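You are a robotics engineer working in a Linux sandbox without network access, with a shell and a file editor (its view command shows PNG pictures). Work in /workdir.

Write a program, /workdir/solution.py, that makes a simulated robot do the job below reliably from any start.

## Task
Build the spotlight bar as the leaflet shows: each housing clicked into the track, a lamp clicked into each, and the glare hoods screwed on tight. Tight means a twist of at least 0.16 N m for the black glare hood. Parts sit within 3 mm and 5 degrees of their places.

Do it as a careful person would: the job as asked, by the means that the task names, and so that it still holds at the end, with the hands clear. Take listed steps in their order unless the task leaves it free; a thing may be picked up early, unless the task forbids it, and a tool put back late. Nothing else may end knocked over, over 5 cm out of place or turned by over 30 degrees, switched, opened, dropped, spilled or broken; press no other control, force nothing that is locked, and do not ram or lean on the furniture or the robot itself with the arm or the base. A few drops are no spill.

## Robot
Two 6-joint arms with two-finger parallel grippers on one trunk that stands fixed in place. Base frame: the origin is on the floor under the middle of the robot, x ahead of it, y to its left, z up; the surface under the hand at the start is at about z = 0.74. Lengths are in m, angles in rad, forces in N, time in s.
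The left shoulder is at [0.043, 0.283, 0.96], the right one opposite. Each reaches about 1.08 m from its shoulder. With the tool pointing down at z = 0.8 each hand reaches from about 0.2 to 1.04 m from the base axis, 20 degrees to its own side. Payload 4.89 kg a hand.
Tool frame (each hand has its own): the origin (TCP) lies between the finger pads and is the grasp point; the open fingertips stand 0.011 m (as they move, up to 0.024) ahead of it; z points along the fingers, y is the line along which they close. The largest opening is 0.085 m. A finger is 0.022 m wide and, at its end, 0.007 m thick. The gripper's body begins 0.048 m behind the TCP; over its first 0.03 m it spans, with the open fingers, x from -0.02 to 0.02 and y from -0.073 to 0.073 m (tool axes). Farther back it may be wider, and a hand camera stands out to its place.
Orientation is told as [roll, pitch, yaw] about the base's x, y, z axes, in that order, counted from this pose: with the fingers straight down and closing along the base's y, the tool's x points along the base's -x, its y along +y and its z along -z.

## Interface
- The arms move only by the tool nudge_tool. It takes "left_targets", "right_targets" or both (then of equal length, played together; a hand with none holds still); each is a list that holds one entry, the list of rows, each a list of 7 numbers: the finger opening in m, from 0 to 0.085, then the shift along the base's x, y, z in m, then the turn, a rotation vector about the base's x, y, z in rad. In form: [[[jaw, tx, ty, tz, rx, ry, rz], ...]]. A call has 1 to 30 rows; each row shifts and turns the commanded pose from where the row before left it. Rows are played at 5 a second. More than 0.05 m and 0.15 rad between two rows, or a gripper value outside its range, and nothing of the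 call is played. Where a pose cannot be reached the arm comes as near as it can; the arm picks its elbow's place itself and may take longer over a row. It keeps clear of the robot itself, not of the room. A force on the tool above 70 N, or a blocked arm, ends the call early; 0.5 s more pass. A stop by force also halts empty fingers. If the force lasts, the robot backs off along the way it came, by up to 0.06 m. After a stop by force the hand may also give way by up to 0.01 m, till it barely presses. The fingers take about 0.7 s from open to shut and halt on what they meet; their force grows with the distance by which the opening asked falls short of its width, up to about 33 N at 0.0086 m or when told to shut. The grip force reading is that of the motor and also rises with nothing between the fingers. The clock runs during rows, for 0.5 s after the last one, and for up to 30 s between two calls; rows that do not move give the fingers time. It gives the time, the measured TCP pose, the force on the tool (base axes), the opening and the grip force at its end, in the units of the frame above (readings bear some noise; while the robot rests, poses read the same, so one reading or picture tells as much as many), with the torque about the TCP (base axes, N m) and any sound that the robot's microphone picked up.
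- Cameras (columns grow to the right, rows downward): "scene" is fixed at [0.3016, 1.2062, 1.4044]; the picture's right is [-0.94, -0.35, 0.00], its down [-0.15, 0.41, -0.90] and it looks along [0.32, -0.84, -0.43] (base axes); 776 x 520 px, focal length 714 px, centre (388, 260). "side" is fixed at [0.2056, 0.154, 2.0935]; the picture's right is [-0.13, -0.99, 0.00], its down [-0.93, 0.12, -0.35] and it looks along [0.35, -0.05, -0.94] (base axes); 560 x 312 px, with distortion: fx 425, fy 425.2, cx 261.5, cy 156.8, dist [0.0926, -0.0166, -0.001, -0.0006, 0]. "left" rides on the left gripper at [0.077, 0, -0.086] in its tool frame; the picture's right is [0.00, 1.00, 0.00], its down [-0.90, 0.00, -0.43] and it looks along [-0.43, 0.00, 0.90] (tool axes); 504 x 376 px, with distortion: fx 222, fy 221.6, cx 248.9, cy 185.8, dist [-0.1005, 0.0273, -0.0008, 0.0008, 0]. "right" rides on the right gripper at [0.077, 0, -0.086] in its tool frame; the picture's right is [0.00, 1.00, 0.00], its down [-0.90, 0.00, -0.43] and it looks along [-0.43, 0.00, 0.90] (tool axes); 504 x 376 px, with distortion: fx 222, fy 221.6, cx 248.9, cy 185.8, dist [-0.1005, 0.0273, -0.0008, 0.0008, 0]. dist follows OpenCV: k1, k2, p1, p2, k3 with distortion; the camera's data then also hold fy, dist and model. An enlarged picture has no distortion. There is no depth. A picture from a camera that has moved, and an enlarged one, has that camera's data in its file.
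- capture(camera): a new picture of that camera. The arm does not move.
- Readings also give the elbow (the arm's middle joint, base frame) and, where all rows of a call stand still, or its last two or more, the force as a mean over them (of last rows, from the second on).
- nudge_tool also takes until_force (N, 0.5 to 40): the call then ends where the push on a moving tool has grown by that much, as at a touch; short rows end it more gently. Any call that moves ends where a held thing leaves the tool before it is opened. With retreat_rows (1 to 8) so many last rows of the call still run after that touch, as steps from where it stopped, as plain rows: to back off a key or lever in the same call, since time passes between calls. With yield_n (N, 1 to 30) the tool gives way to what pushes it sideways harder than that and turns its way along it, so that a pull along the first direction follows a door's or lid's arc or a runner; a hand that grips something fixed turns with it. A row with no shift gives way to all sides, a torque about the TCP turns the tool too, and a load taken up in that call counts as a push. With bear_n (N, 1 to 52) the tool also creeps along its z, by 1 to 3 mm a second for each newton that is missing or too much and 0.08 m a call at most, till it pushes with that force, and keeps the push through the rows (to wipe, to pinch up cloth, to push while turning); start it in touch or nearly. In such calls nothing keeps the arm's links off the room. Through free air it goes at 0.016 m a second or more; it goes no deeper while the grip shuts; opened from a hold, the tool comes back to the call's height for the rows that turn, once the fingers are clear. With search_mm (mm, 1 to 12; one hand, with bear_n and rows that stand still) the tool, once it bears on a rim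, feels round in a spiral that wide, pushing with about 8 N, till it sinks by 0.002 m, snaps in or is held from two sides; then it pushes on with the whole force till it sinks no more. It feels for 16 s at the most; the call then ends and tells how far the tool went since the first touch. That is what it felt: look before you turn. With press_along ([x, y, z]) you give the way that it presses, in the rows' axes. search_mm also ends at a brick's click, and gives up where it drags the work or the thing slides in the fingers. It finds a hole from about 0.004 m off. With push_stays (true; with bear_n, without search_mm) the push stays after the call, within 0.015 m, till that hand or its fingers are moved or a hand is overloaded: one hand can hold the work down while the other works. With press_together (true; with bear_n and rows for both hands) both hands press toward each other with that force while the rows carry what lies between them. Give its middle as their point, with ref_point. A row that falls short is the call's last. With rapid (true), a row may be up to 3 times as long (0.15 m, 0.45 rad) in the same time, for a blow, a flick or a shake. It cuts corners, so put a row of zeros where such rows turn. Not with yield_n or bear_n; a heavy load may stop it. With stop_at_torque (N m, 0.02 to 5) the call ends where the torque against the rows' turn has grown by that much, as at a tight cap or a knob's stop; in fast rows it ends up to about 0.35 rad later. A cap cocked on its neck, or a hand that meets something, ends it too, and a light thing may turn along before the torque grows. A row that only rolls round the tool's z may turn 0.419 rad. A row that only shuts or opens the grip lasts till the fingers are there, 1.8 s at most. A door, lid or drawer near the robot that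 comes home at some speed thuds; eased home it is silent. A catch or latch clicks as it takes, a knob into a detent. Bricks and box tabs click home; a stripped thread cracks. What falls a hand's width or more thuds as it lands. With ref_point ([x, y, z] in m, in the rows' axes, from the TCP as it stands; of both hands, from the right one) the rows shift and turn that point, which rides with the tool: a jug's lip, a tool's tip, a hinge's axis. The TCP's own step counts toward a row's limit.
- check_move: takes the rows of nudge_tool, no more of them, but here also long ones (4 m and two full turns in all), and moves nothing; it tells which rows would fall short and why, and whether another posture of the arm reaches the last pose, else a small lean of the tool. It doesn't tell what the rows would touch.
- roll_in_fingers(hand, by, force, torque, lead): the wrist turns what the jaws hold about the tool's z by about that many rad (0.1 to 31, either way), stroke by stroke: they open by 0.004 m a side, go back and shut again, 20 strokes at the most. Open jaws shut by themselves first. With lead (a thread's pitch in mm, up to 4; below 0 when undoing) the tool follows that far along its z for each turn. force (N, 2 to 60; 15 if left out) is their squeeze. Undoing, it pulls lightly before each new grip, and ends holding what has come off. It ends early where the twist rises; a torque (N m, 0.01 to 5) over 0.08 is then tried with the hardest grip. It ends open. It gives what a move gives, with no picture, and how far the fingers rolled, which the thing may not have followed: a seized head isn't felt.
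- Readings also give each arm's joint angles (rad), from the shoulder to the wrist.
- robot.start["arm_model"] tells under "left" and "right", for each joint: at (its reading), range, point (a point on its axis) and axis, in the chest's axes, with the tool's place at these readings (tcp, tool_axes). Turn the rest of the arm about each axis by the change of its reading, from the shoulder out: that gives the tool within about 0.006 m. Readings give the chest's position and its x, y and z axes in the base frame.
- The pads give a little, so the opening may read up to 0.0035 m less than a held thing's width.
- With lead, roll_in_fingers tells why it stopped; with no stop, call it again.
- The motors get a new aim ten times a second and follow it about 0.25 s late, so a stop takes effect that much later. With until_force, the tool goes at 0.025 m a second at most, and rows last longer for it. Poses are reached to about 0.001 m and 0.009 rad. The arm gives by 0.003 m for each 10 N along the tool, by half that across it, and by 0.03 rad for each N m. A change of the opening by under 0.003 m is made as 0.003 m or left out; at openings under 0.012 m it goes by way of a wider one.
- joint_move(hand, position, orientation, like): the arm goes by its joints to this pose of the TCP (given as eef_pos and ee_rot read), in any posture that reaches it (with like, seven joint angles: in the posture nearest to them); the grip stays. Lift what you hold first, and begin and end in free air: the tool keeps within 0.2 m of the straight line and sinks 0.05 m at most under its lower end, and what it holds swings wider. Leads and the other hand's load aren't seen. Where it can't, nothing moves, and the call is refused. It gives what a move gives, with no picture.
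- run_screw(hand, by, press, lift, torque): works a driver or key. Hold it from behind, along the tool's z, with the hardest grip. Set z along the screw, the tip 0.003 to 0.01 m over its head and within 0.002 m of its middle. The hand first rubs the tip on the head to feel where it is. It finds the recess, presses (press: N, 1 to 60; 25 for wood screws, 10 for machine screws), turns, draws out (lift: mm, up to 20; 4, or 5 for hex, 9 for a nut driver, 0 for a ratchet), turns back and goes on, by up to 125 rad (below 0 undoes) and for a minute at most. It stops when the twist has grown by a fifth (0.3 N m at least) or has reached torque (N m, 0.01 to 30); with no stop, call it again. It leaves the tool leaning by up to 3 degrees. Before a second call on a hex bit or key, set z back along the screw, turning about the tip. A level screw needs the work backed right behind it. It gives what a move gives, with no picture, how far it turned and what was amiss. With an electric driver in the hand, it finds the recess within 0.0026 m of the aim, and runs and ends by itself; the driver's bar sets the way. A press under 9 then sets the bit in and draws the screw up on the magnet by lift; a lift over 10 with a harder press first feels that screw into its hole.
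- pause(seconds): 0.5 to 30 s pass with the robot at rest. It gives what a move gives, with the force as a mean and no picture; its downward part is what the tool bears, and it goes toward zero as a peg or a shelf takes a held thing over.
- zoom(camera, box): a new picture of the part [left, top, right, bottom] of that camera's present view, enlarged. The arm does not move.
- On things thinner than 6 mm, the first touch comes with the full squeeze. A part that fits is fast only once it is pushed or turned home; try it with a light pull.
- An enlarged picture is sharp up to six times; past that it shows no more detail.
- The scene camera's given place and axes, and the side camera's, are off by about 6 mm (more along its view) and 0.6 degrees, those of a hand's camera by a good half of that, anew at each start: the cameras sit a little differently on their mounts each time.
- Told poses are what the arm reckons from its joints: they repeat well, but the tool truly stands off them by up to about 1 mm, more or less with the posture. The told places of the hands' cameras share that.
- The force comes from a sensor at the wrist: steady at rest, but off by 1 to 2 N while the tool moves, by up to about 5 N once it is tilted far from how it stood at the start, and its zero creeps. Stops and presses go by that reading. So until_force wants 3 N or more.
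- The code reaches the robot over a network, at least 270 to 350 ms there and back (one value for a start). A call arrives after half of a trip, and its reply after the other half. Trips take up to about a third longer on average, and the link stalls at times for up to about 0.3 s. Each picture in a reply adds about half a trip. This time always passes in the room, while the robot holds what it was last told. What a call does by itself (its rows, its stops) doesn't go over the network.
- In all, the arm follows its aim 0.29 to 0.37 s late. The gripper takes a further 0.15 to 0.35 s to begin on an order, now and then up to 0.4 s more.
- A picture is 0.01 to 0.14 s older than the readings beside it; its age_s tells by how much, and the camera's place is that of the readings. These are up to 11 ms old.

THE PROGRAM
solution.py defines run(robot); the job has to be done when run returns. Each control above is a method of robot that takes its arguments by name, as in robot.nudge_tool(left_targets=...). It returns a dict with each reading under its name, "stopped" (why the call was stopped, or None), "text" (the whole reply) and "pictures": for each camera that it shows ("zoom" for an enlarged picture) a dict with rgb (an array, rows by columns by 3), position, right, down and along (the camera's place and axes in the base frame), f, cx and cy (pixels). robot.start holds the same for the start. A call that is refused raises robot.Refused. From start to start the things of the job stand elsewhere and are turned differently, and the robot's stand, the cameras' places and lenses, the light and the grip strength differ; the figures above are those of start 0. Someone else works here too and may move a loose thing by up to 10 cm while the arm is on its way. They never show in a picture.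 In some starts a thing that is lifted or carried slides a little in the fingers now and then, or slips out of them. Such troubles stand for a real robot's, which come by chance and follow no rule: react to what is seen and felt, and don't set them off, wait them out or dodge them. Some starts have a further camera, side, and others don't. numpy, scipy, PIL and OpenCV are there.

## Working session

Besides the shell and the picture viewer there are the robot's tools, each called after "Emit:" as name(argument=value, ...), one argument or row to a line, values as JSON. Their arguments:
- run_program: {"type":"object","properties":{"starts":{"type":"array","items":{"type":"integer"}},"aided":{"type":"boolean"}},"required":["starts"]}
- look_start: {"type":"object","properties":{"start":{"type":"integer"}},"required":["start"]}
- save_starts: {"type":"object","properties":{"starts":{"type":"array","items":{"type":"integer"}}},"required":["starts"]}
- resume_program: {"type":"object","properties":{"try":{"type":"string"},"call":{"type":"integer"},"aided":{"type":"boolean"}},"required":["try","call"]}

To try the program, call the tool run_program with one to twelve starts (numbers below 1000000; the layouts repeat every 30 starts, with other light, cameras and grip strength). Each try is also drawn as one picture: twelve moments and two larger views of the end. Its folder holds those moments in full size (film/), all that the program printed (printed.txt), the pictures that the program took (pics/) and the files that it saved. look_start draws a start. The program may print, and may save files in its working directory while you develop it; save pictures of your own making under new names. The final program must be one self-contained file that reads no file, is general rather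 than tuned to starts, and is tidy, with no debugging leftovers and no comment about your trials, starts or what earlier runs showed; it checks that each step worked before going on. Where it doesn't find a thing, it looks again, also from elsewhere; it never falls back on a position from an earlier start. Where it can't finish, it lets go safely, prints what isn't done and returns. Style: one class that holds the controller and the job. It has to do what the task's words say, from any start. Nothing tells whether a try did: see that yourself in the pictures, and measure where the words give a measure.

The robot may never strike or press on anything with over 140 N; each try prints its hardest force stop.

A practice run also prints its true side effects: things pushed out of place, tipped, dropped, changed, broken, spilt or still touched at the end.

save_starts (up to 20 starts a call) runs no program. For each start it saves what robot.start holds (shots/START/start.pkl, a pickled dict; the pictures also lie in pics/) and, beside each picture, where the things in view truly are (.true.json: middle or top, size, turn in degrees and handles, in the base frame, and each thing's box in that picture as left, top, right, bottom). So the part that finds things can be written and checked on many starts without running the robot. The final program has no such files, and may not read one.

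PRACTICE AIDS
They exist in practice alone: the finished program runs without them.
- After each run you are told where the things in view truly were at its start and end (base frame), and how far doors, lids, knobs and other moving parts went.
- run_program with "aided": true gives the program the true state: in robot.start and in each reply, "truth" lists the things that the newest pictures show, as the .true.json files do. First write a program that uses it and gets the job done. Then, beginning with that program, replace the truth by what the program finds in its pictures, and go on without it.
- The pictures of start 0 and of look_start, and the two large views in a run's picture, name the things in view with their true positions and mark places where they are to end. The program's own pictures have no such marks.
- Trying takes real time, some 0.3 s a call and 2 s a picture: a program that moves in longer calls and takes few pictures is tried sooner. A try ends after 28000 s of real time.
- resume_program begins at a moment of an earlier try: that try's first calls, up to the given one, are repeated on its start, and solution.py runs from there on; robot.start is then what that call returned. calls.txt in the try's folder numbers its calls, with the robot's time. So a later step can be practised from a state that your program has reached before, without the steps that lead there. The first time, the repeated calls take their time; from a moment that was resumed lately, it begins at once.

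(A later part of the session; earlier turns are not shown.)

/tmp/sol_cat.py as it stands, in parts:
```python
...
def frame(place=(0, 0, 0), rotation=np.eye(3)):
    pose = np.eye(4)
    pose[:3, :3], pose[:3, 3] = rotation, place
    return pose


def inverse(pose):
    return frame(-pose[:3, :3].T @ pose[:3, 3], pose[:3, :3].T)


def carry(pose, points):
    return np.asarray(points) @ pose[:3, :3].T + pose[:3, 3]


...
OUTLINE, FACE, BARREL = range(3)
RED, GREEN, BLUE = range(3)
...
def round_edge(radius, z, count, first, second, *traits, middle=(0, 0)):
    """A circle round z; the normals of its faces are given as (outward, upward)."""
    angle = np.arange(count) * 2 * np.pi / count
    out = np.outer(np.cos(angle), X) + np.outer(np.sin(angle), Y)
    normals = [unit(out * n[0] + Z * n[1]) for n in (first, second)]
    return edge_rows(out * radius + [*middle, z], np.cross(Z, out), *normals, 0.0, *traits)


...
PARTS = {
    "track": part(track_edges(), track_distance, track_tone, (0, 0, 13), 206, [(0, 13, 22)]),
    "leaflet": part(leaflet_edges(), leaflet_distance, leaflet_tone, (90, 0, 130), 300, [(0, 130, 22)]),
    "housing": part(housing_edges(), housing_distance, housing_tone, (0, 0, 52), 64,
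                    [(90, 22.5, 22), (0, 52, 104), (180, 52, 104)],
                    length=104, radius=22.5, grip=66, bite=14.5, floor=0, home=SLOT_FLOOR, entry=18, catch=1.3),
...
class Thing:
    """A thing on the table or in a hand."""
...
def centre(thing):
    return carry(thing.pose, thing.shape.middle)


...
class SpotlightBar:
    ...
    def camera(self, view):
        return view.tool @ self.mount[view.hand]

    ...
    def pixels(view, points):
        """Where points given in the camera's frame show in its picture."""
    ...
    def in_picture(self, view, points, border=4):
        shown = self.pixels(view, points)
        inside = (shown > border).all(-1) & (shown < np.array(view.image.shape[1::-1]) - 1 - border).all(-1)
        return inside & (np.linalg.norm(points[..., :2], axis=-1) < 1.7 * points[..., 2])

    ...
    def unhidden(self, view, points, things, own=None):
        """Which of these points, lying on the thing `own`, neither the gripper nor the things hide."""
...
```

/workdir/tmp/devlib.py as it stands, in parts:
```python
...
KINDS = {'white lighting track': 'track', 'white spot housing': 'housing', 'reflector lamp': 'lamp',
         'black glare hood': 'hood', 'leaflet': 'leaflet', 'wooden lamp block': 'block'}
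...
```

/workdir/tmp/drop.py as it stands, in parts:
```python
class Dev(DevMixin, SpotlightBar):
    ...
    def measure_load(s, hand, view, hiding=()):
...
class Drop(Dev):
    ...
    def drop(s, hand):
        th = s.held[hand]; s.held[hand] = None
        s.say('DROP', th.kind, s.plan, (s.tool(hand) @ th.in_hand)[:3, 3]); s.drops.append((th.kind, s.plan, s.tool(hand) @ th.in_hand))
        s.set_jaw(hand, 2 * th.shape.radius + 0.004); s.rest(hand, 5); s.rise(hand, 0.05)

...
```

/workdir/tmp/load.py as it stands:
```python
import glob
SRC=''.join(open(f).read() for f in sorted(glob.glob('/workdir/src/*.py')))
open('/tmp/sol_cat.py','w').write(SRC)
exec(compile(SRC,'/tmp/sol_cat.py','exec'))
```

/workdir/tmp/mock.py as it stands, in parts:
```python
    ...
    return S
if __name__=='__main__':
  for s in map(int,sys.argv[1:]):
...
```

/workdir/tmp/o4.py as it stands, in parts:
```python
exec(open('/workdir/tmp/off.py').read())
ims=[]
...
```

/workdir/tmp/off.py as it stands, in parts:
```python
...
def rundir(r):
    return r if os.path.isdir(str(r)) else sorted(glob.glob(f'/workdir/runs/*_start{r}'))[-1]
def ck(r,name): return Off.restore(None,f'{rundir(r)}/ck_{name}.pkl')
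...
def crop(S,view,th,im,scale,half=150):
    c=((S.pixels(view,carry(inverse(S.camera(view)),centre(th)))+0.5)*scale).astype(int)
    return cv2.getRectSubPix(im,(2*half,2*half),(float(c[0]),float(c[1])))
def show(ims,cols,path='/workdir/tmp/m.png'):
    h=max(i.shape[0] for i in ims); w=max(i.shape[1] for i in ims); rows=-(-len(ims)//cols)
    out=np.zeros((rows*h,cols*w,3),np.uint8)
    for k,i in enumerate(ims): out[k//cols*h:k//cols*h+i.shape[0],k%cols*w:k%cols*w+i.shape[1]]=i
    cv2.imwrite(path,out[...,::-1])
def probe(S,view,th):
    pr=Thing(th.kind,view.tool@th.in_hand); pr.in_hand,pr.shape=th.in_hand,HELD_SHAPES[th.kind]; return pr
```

Emit:
run_program(
  starts=[122,125,129,132,136,138,139,147],
  aided=true,
)

```text
start 122: the program ran to its end; ended at 506 s after 210 calls; force stops 0; side effects: none; picture: runs/020_start122/film.png
truly, at the start (base frame, m): white lighting track middle [0.771, 0.019, 0.753], turned -89.0 degrees; white spot housing middle [0.435, 0.209, 0.762], turned -11.0 degrees; white spot housing middle [0.657, 0.297, 0.762], turned -170.0 degrees; white spot housing middle [0.619, 0.06, 0.762], turned -37.0 degrees; reflector lamp middle [0.506, -0.266, 0.782], turned -93.0 degrees; reflector lamp middle [0.574, -0.27, 0.782], turned -93.0 degrees; reflector lamp middle [0.642, -0.273, 0.782], turned -93.0 degrees; black glare hood middle [0.646, -0.1, 0.762], turned -163.0 degrees; black glare hood middle [0.481, 0.045, 0.762], turned -13.0 degrees; black glare hood middle [0.771, -0.322, 0.762], turned -42.0 degrees; wooden lamp block middle [0.574, -0.27, 0.757], turned -93.0 degrees
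truly, at the end (base frame, m): white lighting track middle [0.771, 0.019, 0.753], turned -89.0 degrees; white spot housing middle [0.769, 0.144, 0.8], turned 91.0 degrees; white spot housing middle [0.771, 0.019, 0.8], turned -89.0 degrees; white spot housing middle [0.619, 0.06, 0.762], turned -37.0 degrees; reflector lamp middle [0.771, 0.019, 0.845], turned -59.0 degrees; reflector lamp middle [0.769, 0.144, 0.845], turned -88.0 degrees; reflector lamp middle [0.774, -0.106, 0.772], turned -115.0 degrees; black glare hood middle [0.671, -0.077, 0.762], turned -171.0 degrees; black glare hood middle [0.481, 0.044, 0.762], turned -19.0 degrees; black glare hood middle [0.725, -0.291, 0.765], turned -124.0 degrees; wooden lamp block middle [0.574, -0.27, 0.757], turned -93.0 degrees
5 ['Looking again, since the housing has slipped out of the fingers.']

start 125: the program ran to its end; ended at 495 s after 197 calls; force stops 0; side effects: sb hood3 on the floor; picture: runs/020_start125/film.png
truly, at the start (base frame, m): white lighting track middle [0.673, -0.051, 0.753], turned -88.0 degrees; white spot housing middle [0.389, 0.265, 0.762], turned 176.0 degrees; white spot housing middle [0.733, 0.246, 0.762], turned 118.0 degrees; white spot housing middle [0.817, 0.101, 0.762], turned 138.0 degrees; reflector lamp middle [0.557, -0.323, 0.782], turned -97.0 degrees; reflector lamp middle [0.624, -0.332, 0.782], turned -97.0 degrees; reflector lamp middle [0.692, -0.341, 0.782], turned -97.0 degrees; black glare hood middle [0.552, 0.208, 0.762], turned -62.0 degrees; black glare hood middle [0.506, -0.074, 0.762], turned 101.0 degrees; black glare hood middle [0.778, -0.014, 0.762], turned -47.0 degrees; wooden lamp block middle [0.624, -0.332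, 0.757], turned -97.0 degrees; leaflet middle [0.959, -0.025, 0.873], turned -90.0 degrees
truly, at the end (base frame, m): 
7 []

start 129: the program ran to its end; ended at 525 s after 218 calls; force stops 0; side effects: none; picture: runs/020_start129/film.png
truly, at the start (base frame, m): white lighting track middle [0.729, -0.052, 0.753], turned -111.0 degrees; white spot housing middle [0.528, 0.202, 0.762], turned 169.0 degrees; white spot housing middle [0.63, 0.328, 0.762], turned -109.0 degrees; white spot housing middle [0.47, 0.073, 0.762], turned -5.0 degrees; reflector lamp middle [0.608, -0.325, 0.782], turned -105.0 degrees; reflector lamp middle [0.674, -0.342, 0.782], turned -105.0 degrees; reflector lamp middle [0.739, -0.36, 0.782], turned -105.0 degrees; black glare hood middle [0.566, -0.139, 0.762], turned 84.0 degrees; black glare hood middle [0.489, -0.079, 0.762], turned -39.0 degrees; black glare hood middle [0.432, -0.201, 0.762], turned -55.0 degrees; wooden lamp block middle [0.674, -0.342, 0.757], turned -105.0 degrees
truly, at the end (base frame, m): white lighting track middle [0.729, -0.053, 0.753], turned -111.0 degrees; white spot housing middle [0.773, 0.065, 0.8], turned 69.0 degrees; white spot housing middle [0.729, -0.053, 0.8], turned 70.0 degrees; white spot housing middle [0.685, -0.17, 0.8], turned 70.0 degrees; reflector lamp middle [0.685, -0.17, 0.844], turned -95.0 degrees; reflector lamp middle [0.729, -0.053, 0.844], turned -95.0 degrees; reflector lamp middle [0.773, 0.065, 0.844], turned -95.0 degrees; black glare hood middle [0.773, 0.065, 0.867], turned 79.0 degrees; black glare hood middle [0.685, -0.17, 0.867], turned -66.0 degrees; black glare hood middle [0.729, -0.053, 0.867], turned -10.0 degrees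; wooden lamp block middle [0.674, -0.342, 0.757], turned -105.0 degrees
6 []

start 132: the program ran to its end; ended at 486 s after 202 calls; force stops 0; side effects: none; picture: runs/020_start132/film.png
truly, at the start (base frame, m): white lighting track middle [0.76, -0.05, 0.753], turned -89.0 degrees; white spot housing middle [0.48, 0.033, 0.762], turned -18.0 degrees; white spot housing middle [0.875, 0.116, 0.762], turned 174.0 degrees; white spot housing middle [0.533, 0.265, 0.762], turned -152.0 degrees; reflector lamp middle [0.721, -0.354, 0.782], turned -93.0 degrees; reflector lamp middle [0.789, -0.357, 0.782], turned -93.0 degrees; reflector lamp middle [0.857, -0.36, 0.782], turned -93.0 degrees; black glare hood middle [0.719, 0.25, 0.762], turned 11.0 degrees; black glare hood middle [0.841, 0.255, 0.762], turned 141.0 degrees; black glare hood middle [0.63, -0.156, 0.762], turned 123.0 degrees; wooden lamp block middle [0.789, -0.357, 0.757], turned -93.0 degrees
truly, at the end (base frame, m): white lighting track middle [0.76, -0.05, 0.753], turned -89.0 degrees; white spot housing middle [0.8, 0.074, 0.779], turned 88.0 degrees; white spot housing middle [0.876, 0.114, 0.764], turned -177.0 degrees; white spot housing middle [0.76, -0.06, 0.807], turned 91.0 degrees; reflector lamp middle [0.641, -0.139, 0.754], turned -73.0 degrees; reflector lamp middle [0.821, -0.273, 0.754], turned 173.0 degrees; reflector lamp middle [0.845, -0.354, 0.788], turned -117.0 degrees; black glare hood middle [0.714, 0.253, 0.762], turned 7.0 degrees; black glare hood middle [0.812, 0.174, 0.765], turned 67.0 degrees; black glare hood middle [0.59, -0.151, 0.762], turned 127.0 degrees; wooden lamp block middle [0.789, -0.357, 0.757], turned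 -93.0 degrees
3 ["Looking again, since the housing isn't where it was.", "Looking again, since the hood isn't where it was."]

start 136: the program ran to its end; ended at 456 s after 183 calls; force stops 0; side effects: none; picture: runs/020_start136/film.png
truly, at the start (base frame, m): white lighting track middle [0.718, 0.048, 0.753], turned 89.0 degrees; white spot housing middle [0.722, 0.357, 0.762], turned 8.0 degrees; white spot housing middle [0.589, 0.371, 0.762], turned 15.0 degrees; white spot housing middle [0.564, 0.105, 0.762], turned 141.0 degrees; reflector lamp middle [0.589, -0.316, 0.782], turned -93.0 degrees; reflector lamp middle [0.657, -0.32, 0.782], turned -93.0 degrees; reflector lamp middle [0.725, -0.325, 0.782], turned -93.0 degrees; black glare hood middle [0.454, -0.075, 0.762], turned 90.0 degrees; black glare hood middle [0.81, 0.094, 0.762], turned -72.0 degrees; black glare hood middle [0.871, -0.236, 0.762], turned -61.0 degrees; wooden lamp block middle [0.657, -0.32, 0.757], turned -93.0 degrees
truly, at the end (base frame, m): white lighting track middle [0.718, 0.048, 0.753], turned 89.0 degrees; white spot housing middle [0.717, -0.078, 0.818], turned 81.0 degrees; white spot housing middle [0.708, 0.048, 0.811], turned 89.0 degrees; white spot housing middle [0.641, 0.167, 0.763], turned 102.0 degrees; reflector lamp middle [0.632, -0.195, 0.763], turned -88.0 degrees; reflector lamp middle [0.657, -0.321, 0.782], turned -109.0 degrees; reflector lamp middle [0.721, -0.171, 0.763], turned -80.0 degrees; black glare hood middle [0.454, -0.075, 0.762], turned 89.0 degrees; black glare hood middle [0.786, 0.113, 0.762], turned -84.0 degrees; black glare hood middle [0.793, -0.008, 0.765], turned -128.0 degrees;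 wooden lamp block middle [0.657, -0.321, 0.757], turned -93.0 degrees
4 []

start 138: the program ran to its end; ended at 578 s after 246 calls; force stops 0; side effects: sb hood1 on the floor; picture: runs/020_start138/film.png
truly, at the start (base frame, m): white lighting track middle [0.731, 0.028, 0.753], turned -92.0 degrees; white spot housing middle [0.54, 0.381, 0.762], turned 132.0 degrees; white spot housing middle [0.774, 0.311, 0.762], turned -115.0 degrees; white spot housing middle [0.782, 0.451, 0.762], turned -144.0 degrees; reflector lamp middle [0.566, -0.243, 0.782], turned -102.0 degrees; reflector lamp middle [0.633, -0.257, 0.782], turned -102.0 degrees; reflector lamp middle [0.699, -0.272, 0.782], turned -102.0 degrees; black glare hood middle [0.497, -0.14, 0.762], turned -86.0 degrees; black glare hood middle [0.407, 0.109, 0.762], turned 124.0 degrees; black glare hood middle [0.827, -0.027, 0.762], turned -69.0 degrees; wooden lamp block middle [0.633, -0.257, 0.757], turned -102.0 degrees
truly, at the end (base frame, m): white lighting track middle [0.731, 0.028, 0.753], turned -92.0 degrees; white spot housing middle [0.736, 0.153, 0.8], turned 88.0 degrees; white spot housing middle [0.756, 0.321, 0.763], turned -102.0 degrees; white spot housing middle [0.731, 0.028, 0.8], turned 88.0 degrees; reflector lamp middle [0.726, -0.043, 0.78], turned -29.0 degrees; reflector lamp middle [0.727, -0.095, 0.771], turned -74.0 degrees; reflector lamp middle [0.731, 0.028, 0.844], turned -74.0 degrees; black glare hood middle [1.204, -0.299, 0.024], turned 179.0 degrees; black glare hood middle [0.736, 0.153, 0.867], turned 144.0 degrees; black glare hood middle [0.731, 0.028, 0.867], turned -79.0 degrees; wooden lamp block middle [0.633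, -0.257, 0.757], turned -102.0 degrees
2 ['Looking again, since the housing has slipped out of the fingers.', "Looking again, since the track isn't where it was.", 'Looking again, since no lamp can be taken.']

start 139: the program ran to its end; ended at 540 s after 208 calls; force stops 0; side effects: none; picture: runs/020_start139/film.png
truly, at the start (base frame, m): white lighting track middle [0.681, -0.052, 0.753], turned -89.0 degrees; white spot housing middle [0.82, 0.038, 0.762], turned 168.0 degrees; white spot housing middle [0.854, 0.352, 0.762], turned -40.0 degrees; white spot housing middle [0.831, 0.18, 0.762], turned -148.0 degrees; reflector lamp middle [0.657, -0.377, 0.782], turned -77.0 degrees; reflector lamp middle [0.724, -0.362, 0.782], turned -77.0 degrees; reflector lamp middle [0.79, -0.347, 0.782], turned -77.0 degrees; black glare hood middle [0.613, 0.244, 0.762], turned 77.0 degrees; black glare hood middle [0.568, 0.145, 0.762], turned -127.0 degrees; black glare hood middle [0.499, -0.07, 0.762], turned 155.0 degrees; wooden lamp block middle [0.724, -0.362, 0.757], turned -77.0 degrees
truly, at the end (base frame, m): white lighting track middle [0.681, -0.052, 0.753], turned -89.0 degrees; white spot housing middle [0.681, -0.052, 0.8], turned 91.0 degrees; white spot housing middle [0.854, 0.352, 0.762], turned -40.0 degrees; white spot housing middle [0.68, 0.073, 0.801], turned 91.0 degrees; reflector lamp middle [0.657, -0.376, 0.783], turned -102.0 degrees; reflector lamp middle [0.683, -0.18, 0.771], turned -77.0 degrees; reflector lamp middle [0.863, -0.085, 0.763], turned -111.0 degrees; black glare hood middle [0.401, 0.135, 0.765], turned 157.0 degrees; black glare hood middle [0.55, 0.149, 0.762], turned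 -138.0 degrees; black glare hood middle [0.602, 0.011, 0.762], turned 159.0 degrees; wooden lamp block middle [0.724, -0.362, 0.757], turned -77.0 degrees
0 ['Looking again, since the housing has slipped out of the fingers.', "Looking again, since the hood isn't where it was."]

start 147: the program ran to its end; ended at 513 s after 210 calls; force stops 0; side effects: none; picture: runs/020_start147/film.png
truly, at the start (base frame, m): white lighting track middle [0.672, 0.014, 0.753], turned -87.0 degrees; white spot housing middle [0.457, 0.219, 0.762], turned -130.0 degrees; white spot housing middle [0.646, 0.334, 0.762], turned -145.0 degrees; white spot housing middle [0.915, 0.292, 0.762], turned -176.0 degrees; reflector lamp middle [0.639, -0.364, 0.782], turned -76.0 degrees; reflector lamp middle [0.705, -0.347, 0.782], turned -76.0 degrees; reflector lamp middle [0.771, -0.33, 0.782], turned -76.0 degrees; black glare hood middle [0.454, -0.136, 0.762], turned -161.0 degrees; black glare hood middle [0.574, 0.006, 0.762], turned -84.0 degrees; black glare hood middle [0.788, 0.029, 0.762], turned -117.0 degrees; wooden lamp block middle [0.705, -0.347, 0.757], turned -76.0 degrees
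truly, at the end (base frame, m): white lighting track middle [0.672, 0.014, 0.753], turned -87.0 degrees; white spot housing middle [0.678, -0.111, 0.8], turned 93.0 degrees; white spot housing middle [0.666, 0.139, 0.8], turned 93.0 degrees; white spot housing middle [0.963, 0.355, 0.764], turned -177.0 degrees; reflector lamp middle [0.678, -0.111, 0.845], turned -112.0 degrees; reflector lamp middle [0.672, 0.016, 0.771], turned -55.0 degrees; reflector lamp middle [0.666, 0.14, 0.851], turned -55.0 degrees; black glare hood middle [0.59, -0.042, 0.762], turned -163.0 degrees; black glare hood middle [0.581, 0.027, 0.762], turned -79.0 degrees; black glare hood middle [0.788, 0.029, 0.762], turned -115.0 degrees; wooden lamp block middle [0.705, -0.347, 0.757], turned -76.0 degrees
1 ['Looking again, since the fingers met something on their way to the housing.']
```

```bash
cd /workdir; cat > tmp/o5.py <<'E'
exec(open('/workdir/tmp/off.py').read())
def end_truth(S):
    T={}
    for L in S.truths:
        for t in L:
            if t['name'] in KINDS: T[(t['name'],tuple(np.round(t['centre'],2)))]=t
    return list(T.values())
if __name__=='__main__':
  ims=[]
  for r in (122,125,129,132,136,138,139,147):
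    S=ck(r,'end'); T=end_truth(S); print('==',r)
    for kind,plan,pose in S.drops:
        c=carry(pose,PARTS[kind].middle); L=[t for t in T if KINDS[t['name']]==kind]
        t=min(L,key=lambda t:np.linalg.norm(np.array(t['centre'][:2])-c[:2]))
        loc=carry(inverse(S.track.pose),t['centre'])*1000
        print(f"{kind} {plan} from z={c[2]-0.74:.3f} tilt {np.degrees(np.arccos(pose[2,2])):.0f} -> d={np.linalg.norm(np.array(t['centre'][:2])-c[:2]):.3f} tilt {t['tilt']} z={t['centre'][2]-0.74:.3f} track-local {loc[:2].round()}")
        p=Thing(kind,frame(np.array(t['centre'])-PARTS[kind].middle))
        vs=[v for v in S.views if S.in_picture(v,carry(inverse(S.camera(v)),centre(p)),30) and S.unhidden(v,centre(p)[None]+Z*0.03,[])[0]]
        if vs and (t['tilt']>3 or kind=='housing'):
            v=min(vs,key=lambda v:np.linalg.norm(S.camera(v)[:3,3]-centre(p)+X*0.08)); im=crop(S,v,p,cv2.resize(v.image,None,fx=2.2,fy=2.2,interpolation=cv2.INTER_CUBIC),2.2,95)
            cv2.putText(im,f"{r} {kind[:3]} {t['tilt']}",(2,12),0,0.45,(255,0,0),1); ims.append(im)
  show(ims,8)
E
python3 tmp/o5.py
```

```text
== 122
lamp seat from z=0.176 tilt 0 -> d=0.002 tilt 6 z=0.032 track-local [125.   1.]
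lamp seat from z=0.151 tilt 0 -> d=0.001 tilt 0 z=0.105 track-local [-0.  1.]
lamp seat from z=0.205 tilt 0 -> d=0.003 tilt 0 z=0.105 track-local [-125.    2.]
hood way from z=0.208 tilt 0 -> d=0.001 tilt 0 z=0.022 track-local [  93. -101.]
hood pick from z=0.091 tilt 0 -> d=0.001 tilt 0 z=0.022 track-local [ -31. -289.]
hood way from z=0.147 tilt 0 -> d=0.055 tilt 90 z=0.025 track-local [309. -52.]
== 125Traceback (most recent call last):
  File "/workdir/tmp/o5.py", line 14, in <module>
    t=min(L,key=lambda t:np.linalg.norm(np.array(t['centre'][:2])-c[:2]))
ValueError: min() iterable argument is empty
```

View /workdir/tmp/m.png

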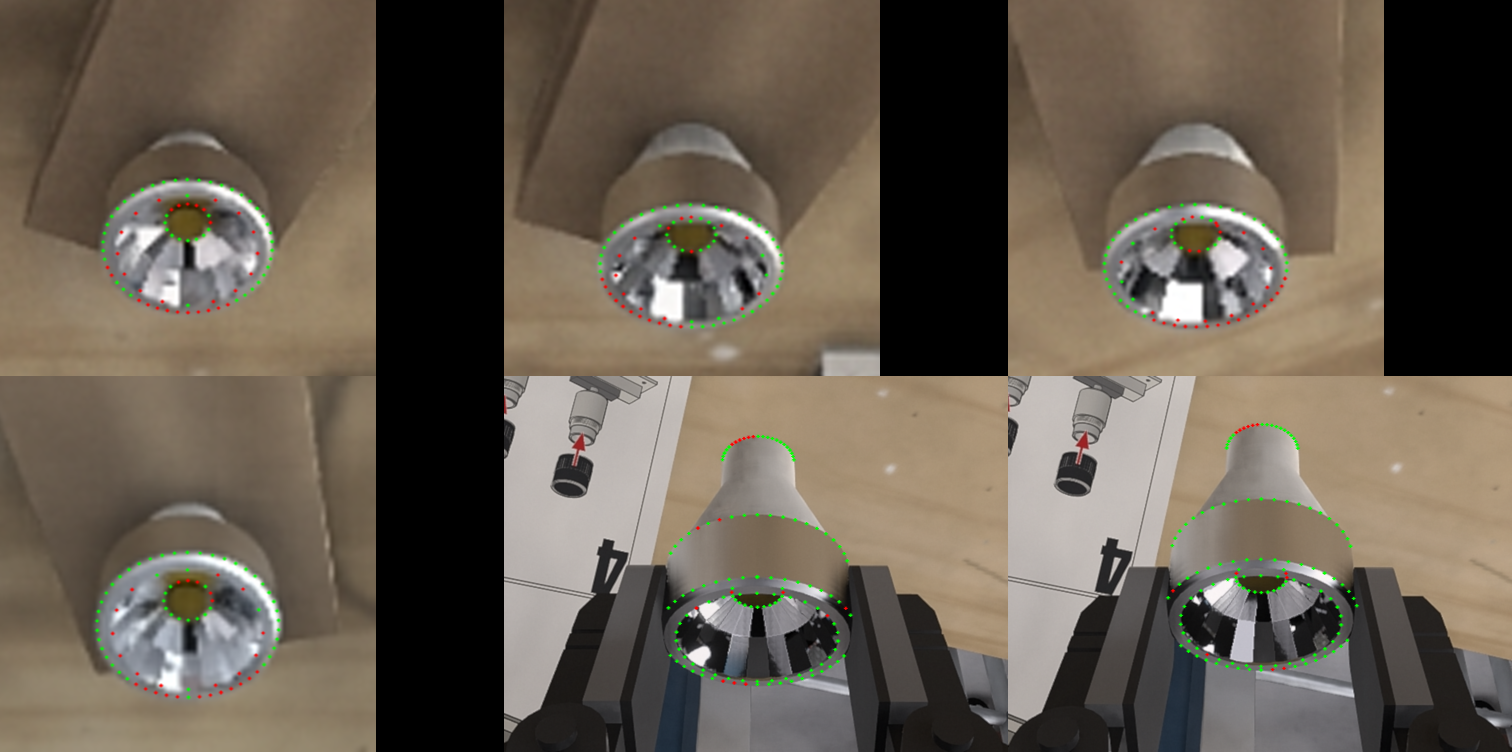

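```bash
cd /workdir && sed -i 's/^        t=min(L,key/        if not L: print(kind,plan,"none",c); continue\n        t=min(L,key/' tmp/o5.py && python3 tmp/o5.py
```

```text
== 122
lamp seat from z=0.176 tilt 0 -> d=0.002 tilt 6 z=0.032 track-local [125.   1.]
lamp seat from z=0.151 tilt 0 -> d=0.001 tilt 0 z=0.105 track-local [-0.  1.]
lamp seat from z=0.205 tilt 0 -> d=0.003 tilt 0 z=0.105 track-local [-125.    2.]
hood way from z=0.208 tilt 0 -> d=0.001 tilt 0 z=0.022 track-local [  93. -101.]
hood pick from z=0.091 tilt 0 -> d=0.001 tilt 0 z=0.022 track-local [ -31. -289.]
hood way from z=0.147 tilt 0 -> d=0.055 tilt 90 z=0.025 track-local [309. -52.]
== 125
housing seat none [0.6689 0.0733 0.8325]
housing seat none [ 0.6736 -0.0519  0.8579]
housing way none [0.549  0.0041 0.9491]
lamp way none [0.6591 0.0405 0.9423]
lamp way none [ 0.6797 -0.1761  0.9447]
lamp way none [ 0.6918 -0.3407  0.9002]
hood way none [ 0.5391 -0.0691  0.9467]
hood way none [0.6916 0.0554 0.9565]
hood way none [0.5533 0.2074 0.9154]
== 129
hood seat from z=0.221 tilt 0 -> d=0.003 tilt 0 z=0.127 track-local [-125.   -0.]
hood seat from z=0.190 tilt 0 -> d=0.001 tilt 0 z=0.127 track-local [126.  -0.]
hood seat from z=0.166 tilt 0 -> d=0.002 tilt 0 z=0.127 track-local [-0. -1.]
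== 132
housing seat from z=0.092 tilt 0 -> d=0.045 tilt 85 z=0.039 track-local [-122.   42.]
housing seat from z=0.147 tilt 0 -> d=0.011 tilt 15 z=0.067 track-local [12.  1.]
lamp way from z=0.187 tilt 0 -> d=0.021 tilt 73 z=0.048 track-local [307.  84.]
lamp way from z=0.191 tilt 0 -> d=0.047 tilt 73 z=0.014 track-local [225.  61.]
lamp way from z=0.197 tilt 0 -> d=0.115 tilt 73 z=0.014 track-local [  90. -119.]
hood way from z=0.209 tilt 0 -> d=0.021 tilt 90 z=0.025 track-local [-222.   54.]
hood way from z=0.205 tilt 0 -> d=0.001 tilt 0 z=0.022 track-local [ 102. -170.]
== 136
housing seat from z=0.119 tilt 0 -> d=0.080 tilt 90 z=0.023 track-local [119.  79.]
housing seat from z=0.094 tilt 0 -> d=0.012 tilt 12 z=0.071 track-local [ 1. 11.]
housing seat from z=0.149 tilt 0 -> d=0.001 tilt 0 z=0.078 track-local [-125.    1.]
lamp way from z=0.193 tilt 0 -> d=0.001 tilt 0 z=0.023 track-local [-243.   85.]
lamp way from z=0.198 tilt 0 -> d=0.001 tilt 0 z=0.023 track-local [-218.   -4.]
lamp pick from z=0.113 tilt 0 -> d=0.000 tilt 1 z=0.042 track-local [-369.   58.]
hood way from z=0.219 tilt 0 -> d=0.064 tilt 90 z=0.025 track-local [-54. -74.]
hood way from z=0.205 tilt 0 -> d=0.001 tilt 0 z=0.022 track-local [-125.  264.]
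hood way from z=0.208 tilt 0 -> d=0.002 tilt 0 z=0.022 track-local [ 67. -66.]
== 138
lamp None from z=0.205 tilt 0 -> d=0.001 tilt 42 z=0.031 track-local [122.  -0.]
hood seat from z=0.165 tilt 0 -> d=0.002 tilt 0 z=0.127 track-local [-126.   -1.]
hood seat from z=0.220 tilt 0 -> d=0.001 tilt 0 z=0.127 track-local [-1. -1.]
hood seat from z=0.166 tilt 0 -> d=0.126 tilt 0 z=0.127 track-local [-1. -1.]
== 139
housing seat from z=0.091 tilt 0 -> d=0.001 tilt 0 z=0.061 track-local [-124.   -0.]
housing seat from z=0.116 tilt 0 -> d=0.001 tilt 0 z=0.060 track-local [ 1. -0.]
lamp way from z=0.196 tilt 0 -> d=0.099 tilt 0 z=0.031 track-local [129.   1.]
lamp way from z=0.204 tilt 0 -> d=0.003 tilt 0 z=0.031 track-local [129.   1.]
lamp pick from z=0.111 tilt 0 -> d=0.001 tilt 1 z=0.043 track-local [325. -26.]
hood way from z=0.211 tilt 0 -> d=0.101 tilt 0 z=0.022 track-local [-201. -130.]
hood way from z=0.212 tilt 0 -> d=0.000 tilt 0 z=0.022 track-local [-62. -79.]
== 147
lamp seat from z=0.205 tilt 0 -> d=0.000 tilt 16 z=0.111 track-local [-126.    1.]
lamp seat from z=0.175 tilt 0 -> d=0.002 tilt 2 z=0.031 track-local [-2.  0.]
lamp seat from z=0.150 tilt 0 -> d=0.000 tilt 0 z=0.105 track-local [125.   0.]
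hood way from z=0.207 tilt 0 -> d=0.012 tilt 0 z=0.022 track-local [-17. -90.]
hood pick from z=0.092 tilt 0 -> d=0.001 tilt 0 z=0.022 track-local [ -9. 117.]
hood way from z=0.214 tilt 0 -> d=0.000 tilt 0 z=0.022 track-local [ 52. -84.]
```

View /workdir/tmp/m.png

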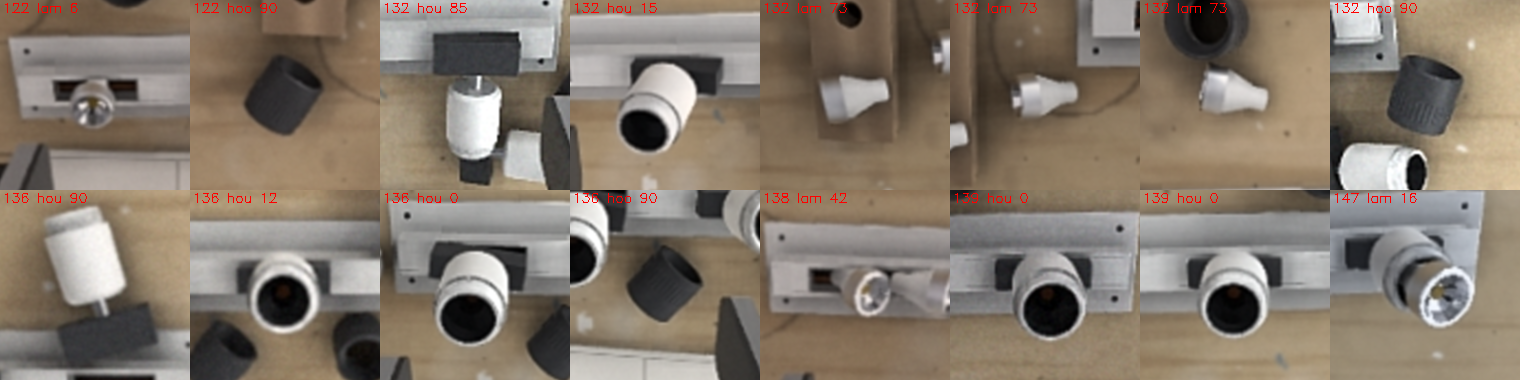

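```bash
cd /workdir
cat > tmp/o6.py <<'E'
exec(open('/workdir/tmp/off.py').read())
ims=[]
S=ck(100,'v158'); v=S.last_view; S.measure_load(v.hand,v); pr=probe(S,v,S.held[v.hand])
for S,v in [(S,v)]+[(T:=ck(104,f'v{n}'),T.last_view) for n in [int(l.split(']')[0][1:]) for l in open(rundir(104)+'/log.txt') if 'load lamp' in l][-1:]]:
    S.measure_load(v.hand,v); pr=probe(S,v,S.held[v.hand])
    im=cv2.resize(v.image,None,fx=3,fy=3,interpolation=cv2.INTER_CUBIC)
    for r,z,col in ((8,1,(255,0,0)),(8,14,(0,0,255)),(8,16,(0,255,0)),(12,23,(255,0,0)),(16,32,(0,0,255))):
        P=round_edge(r,z,60,(0,1),(1,0),FACE,1,BLUE)[:,:3]
        for p in (S.pixels(v,carry(inverse(S.camera(v))@pr.pose,P))+0.5)*3-0.5: cv2.circle(im,(int(p[0]*16),int(p[1]*16)),14,col,-1,cv2.LINE_AA,4)
    ims.append(im[100:750,450:1080])
show(ims,2)
E
python3 tmp/o6.py
```

```text
(no output)
```

View /workdir/tmp/m.png

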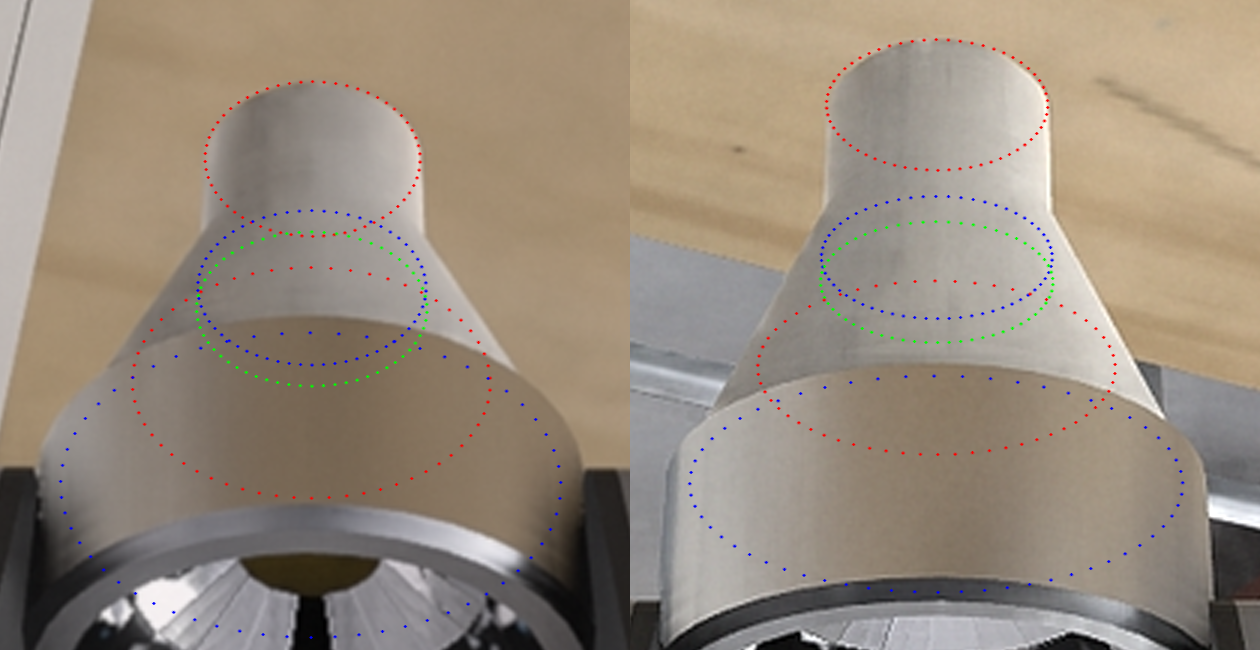

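```bash
cd /workdir && ./mk.sh && wc -l src/*.py solution.py && cat mk.sh && ls runs | tail -20
```

```text
   128 src/a_head.py
   211 src/b_parts.py
   293 src/c_motion.py
   161 src/d_vision.py
   191 src/e_find.py
   119 src/f_plan.py
   375 src/g_job.py
  1478 solution.py
  2956 total
#!/bin/sh
# mk.sh [tail-file]: build solution.py from src (plus the development harness and a tail)
cd /workdir
if [ -n "$1" ]; then cat src/*.py tmp/devlib.py $1 > solution.py; else cat src/*.py > solution.py; fi
python3 -m py_compile solution.py
015_start0
016_start0
017_start62
018_start62
019_start100
019_start104
019_start107
019_start110
019_start114
019_start116
019_start91
019_start94
020_start122
020_start125
020_start129
020_start132
020_start136
020_start138
020_start139
020_start147
```

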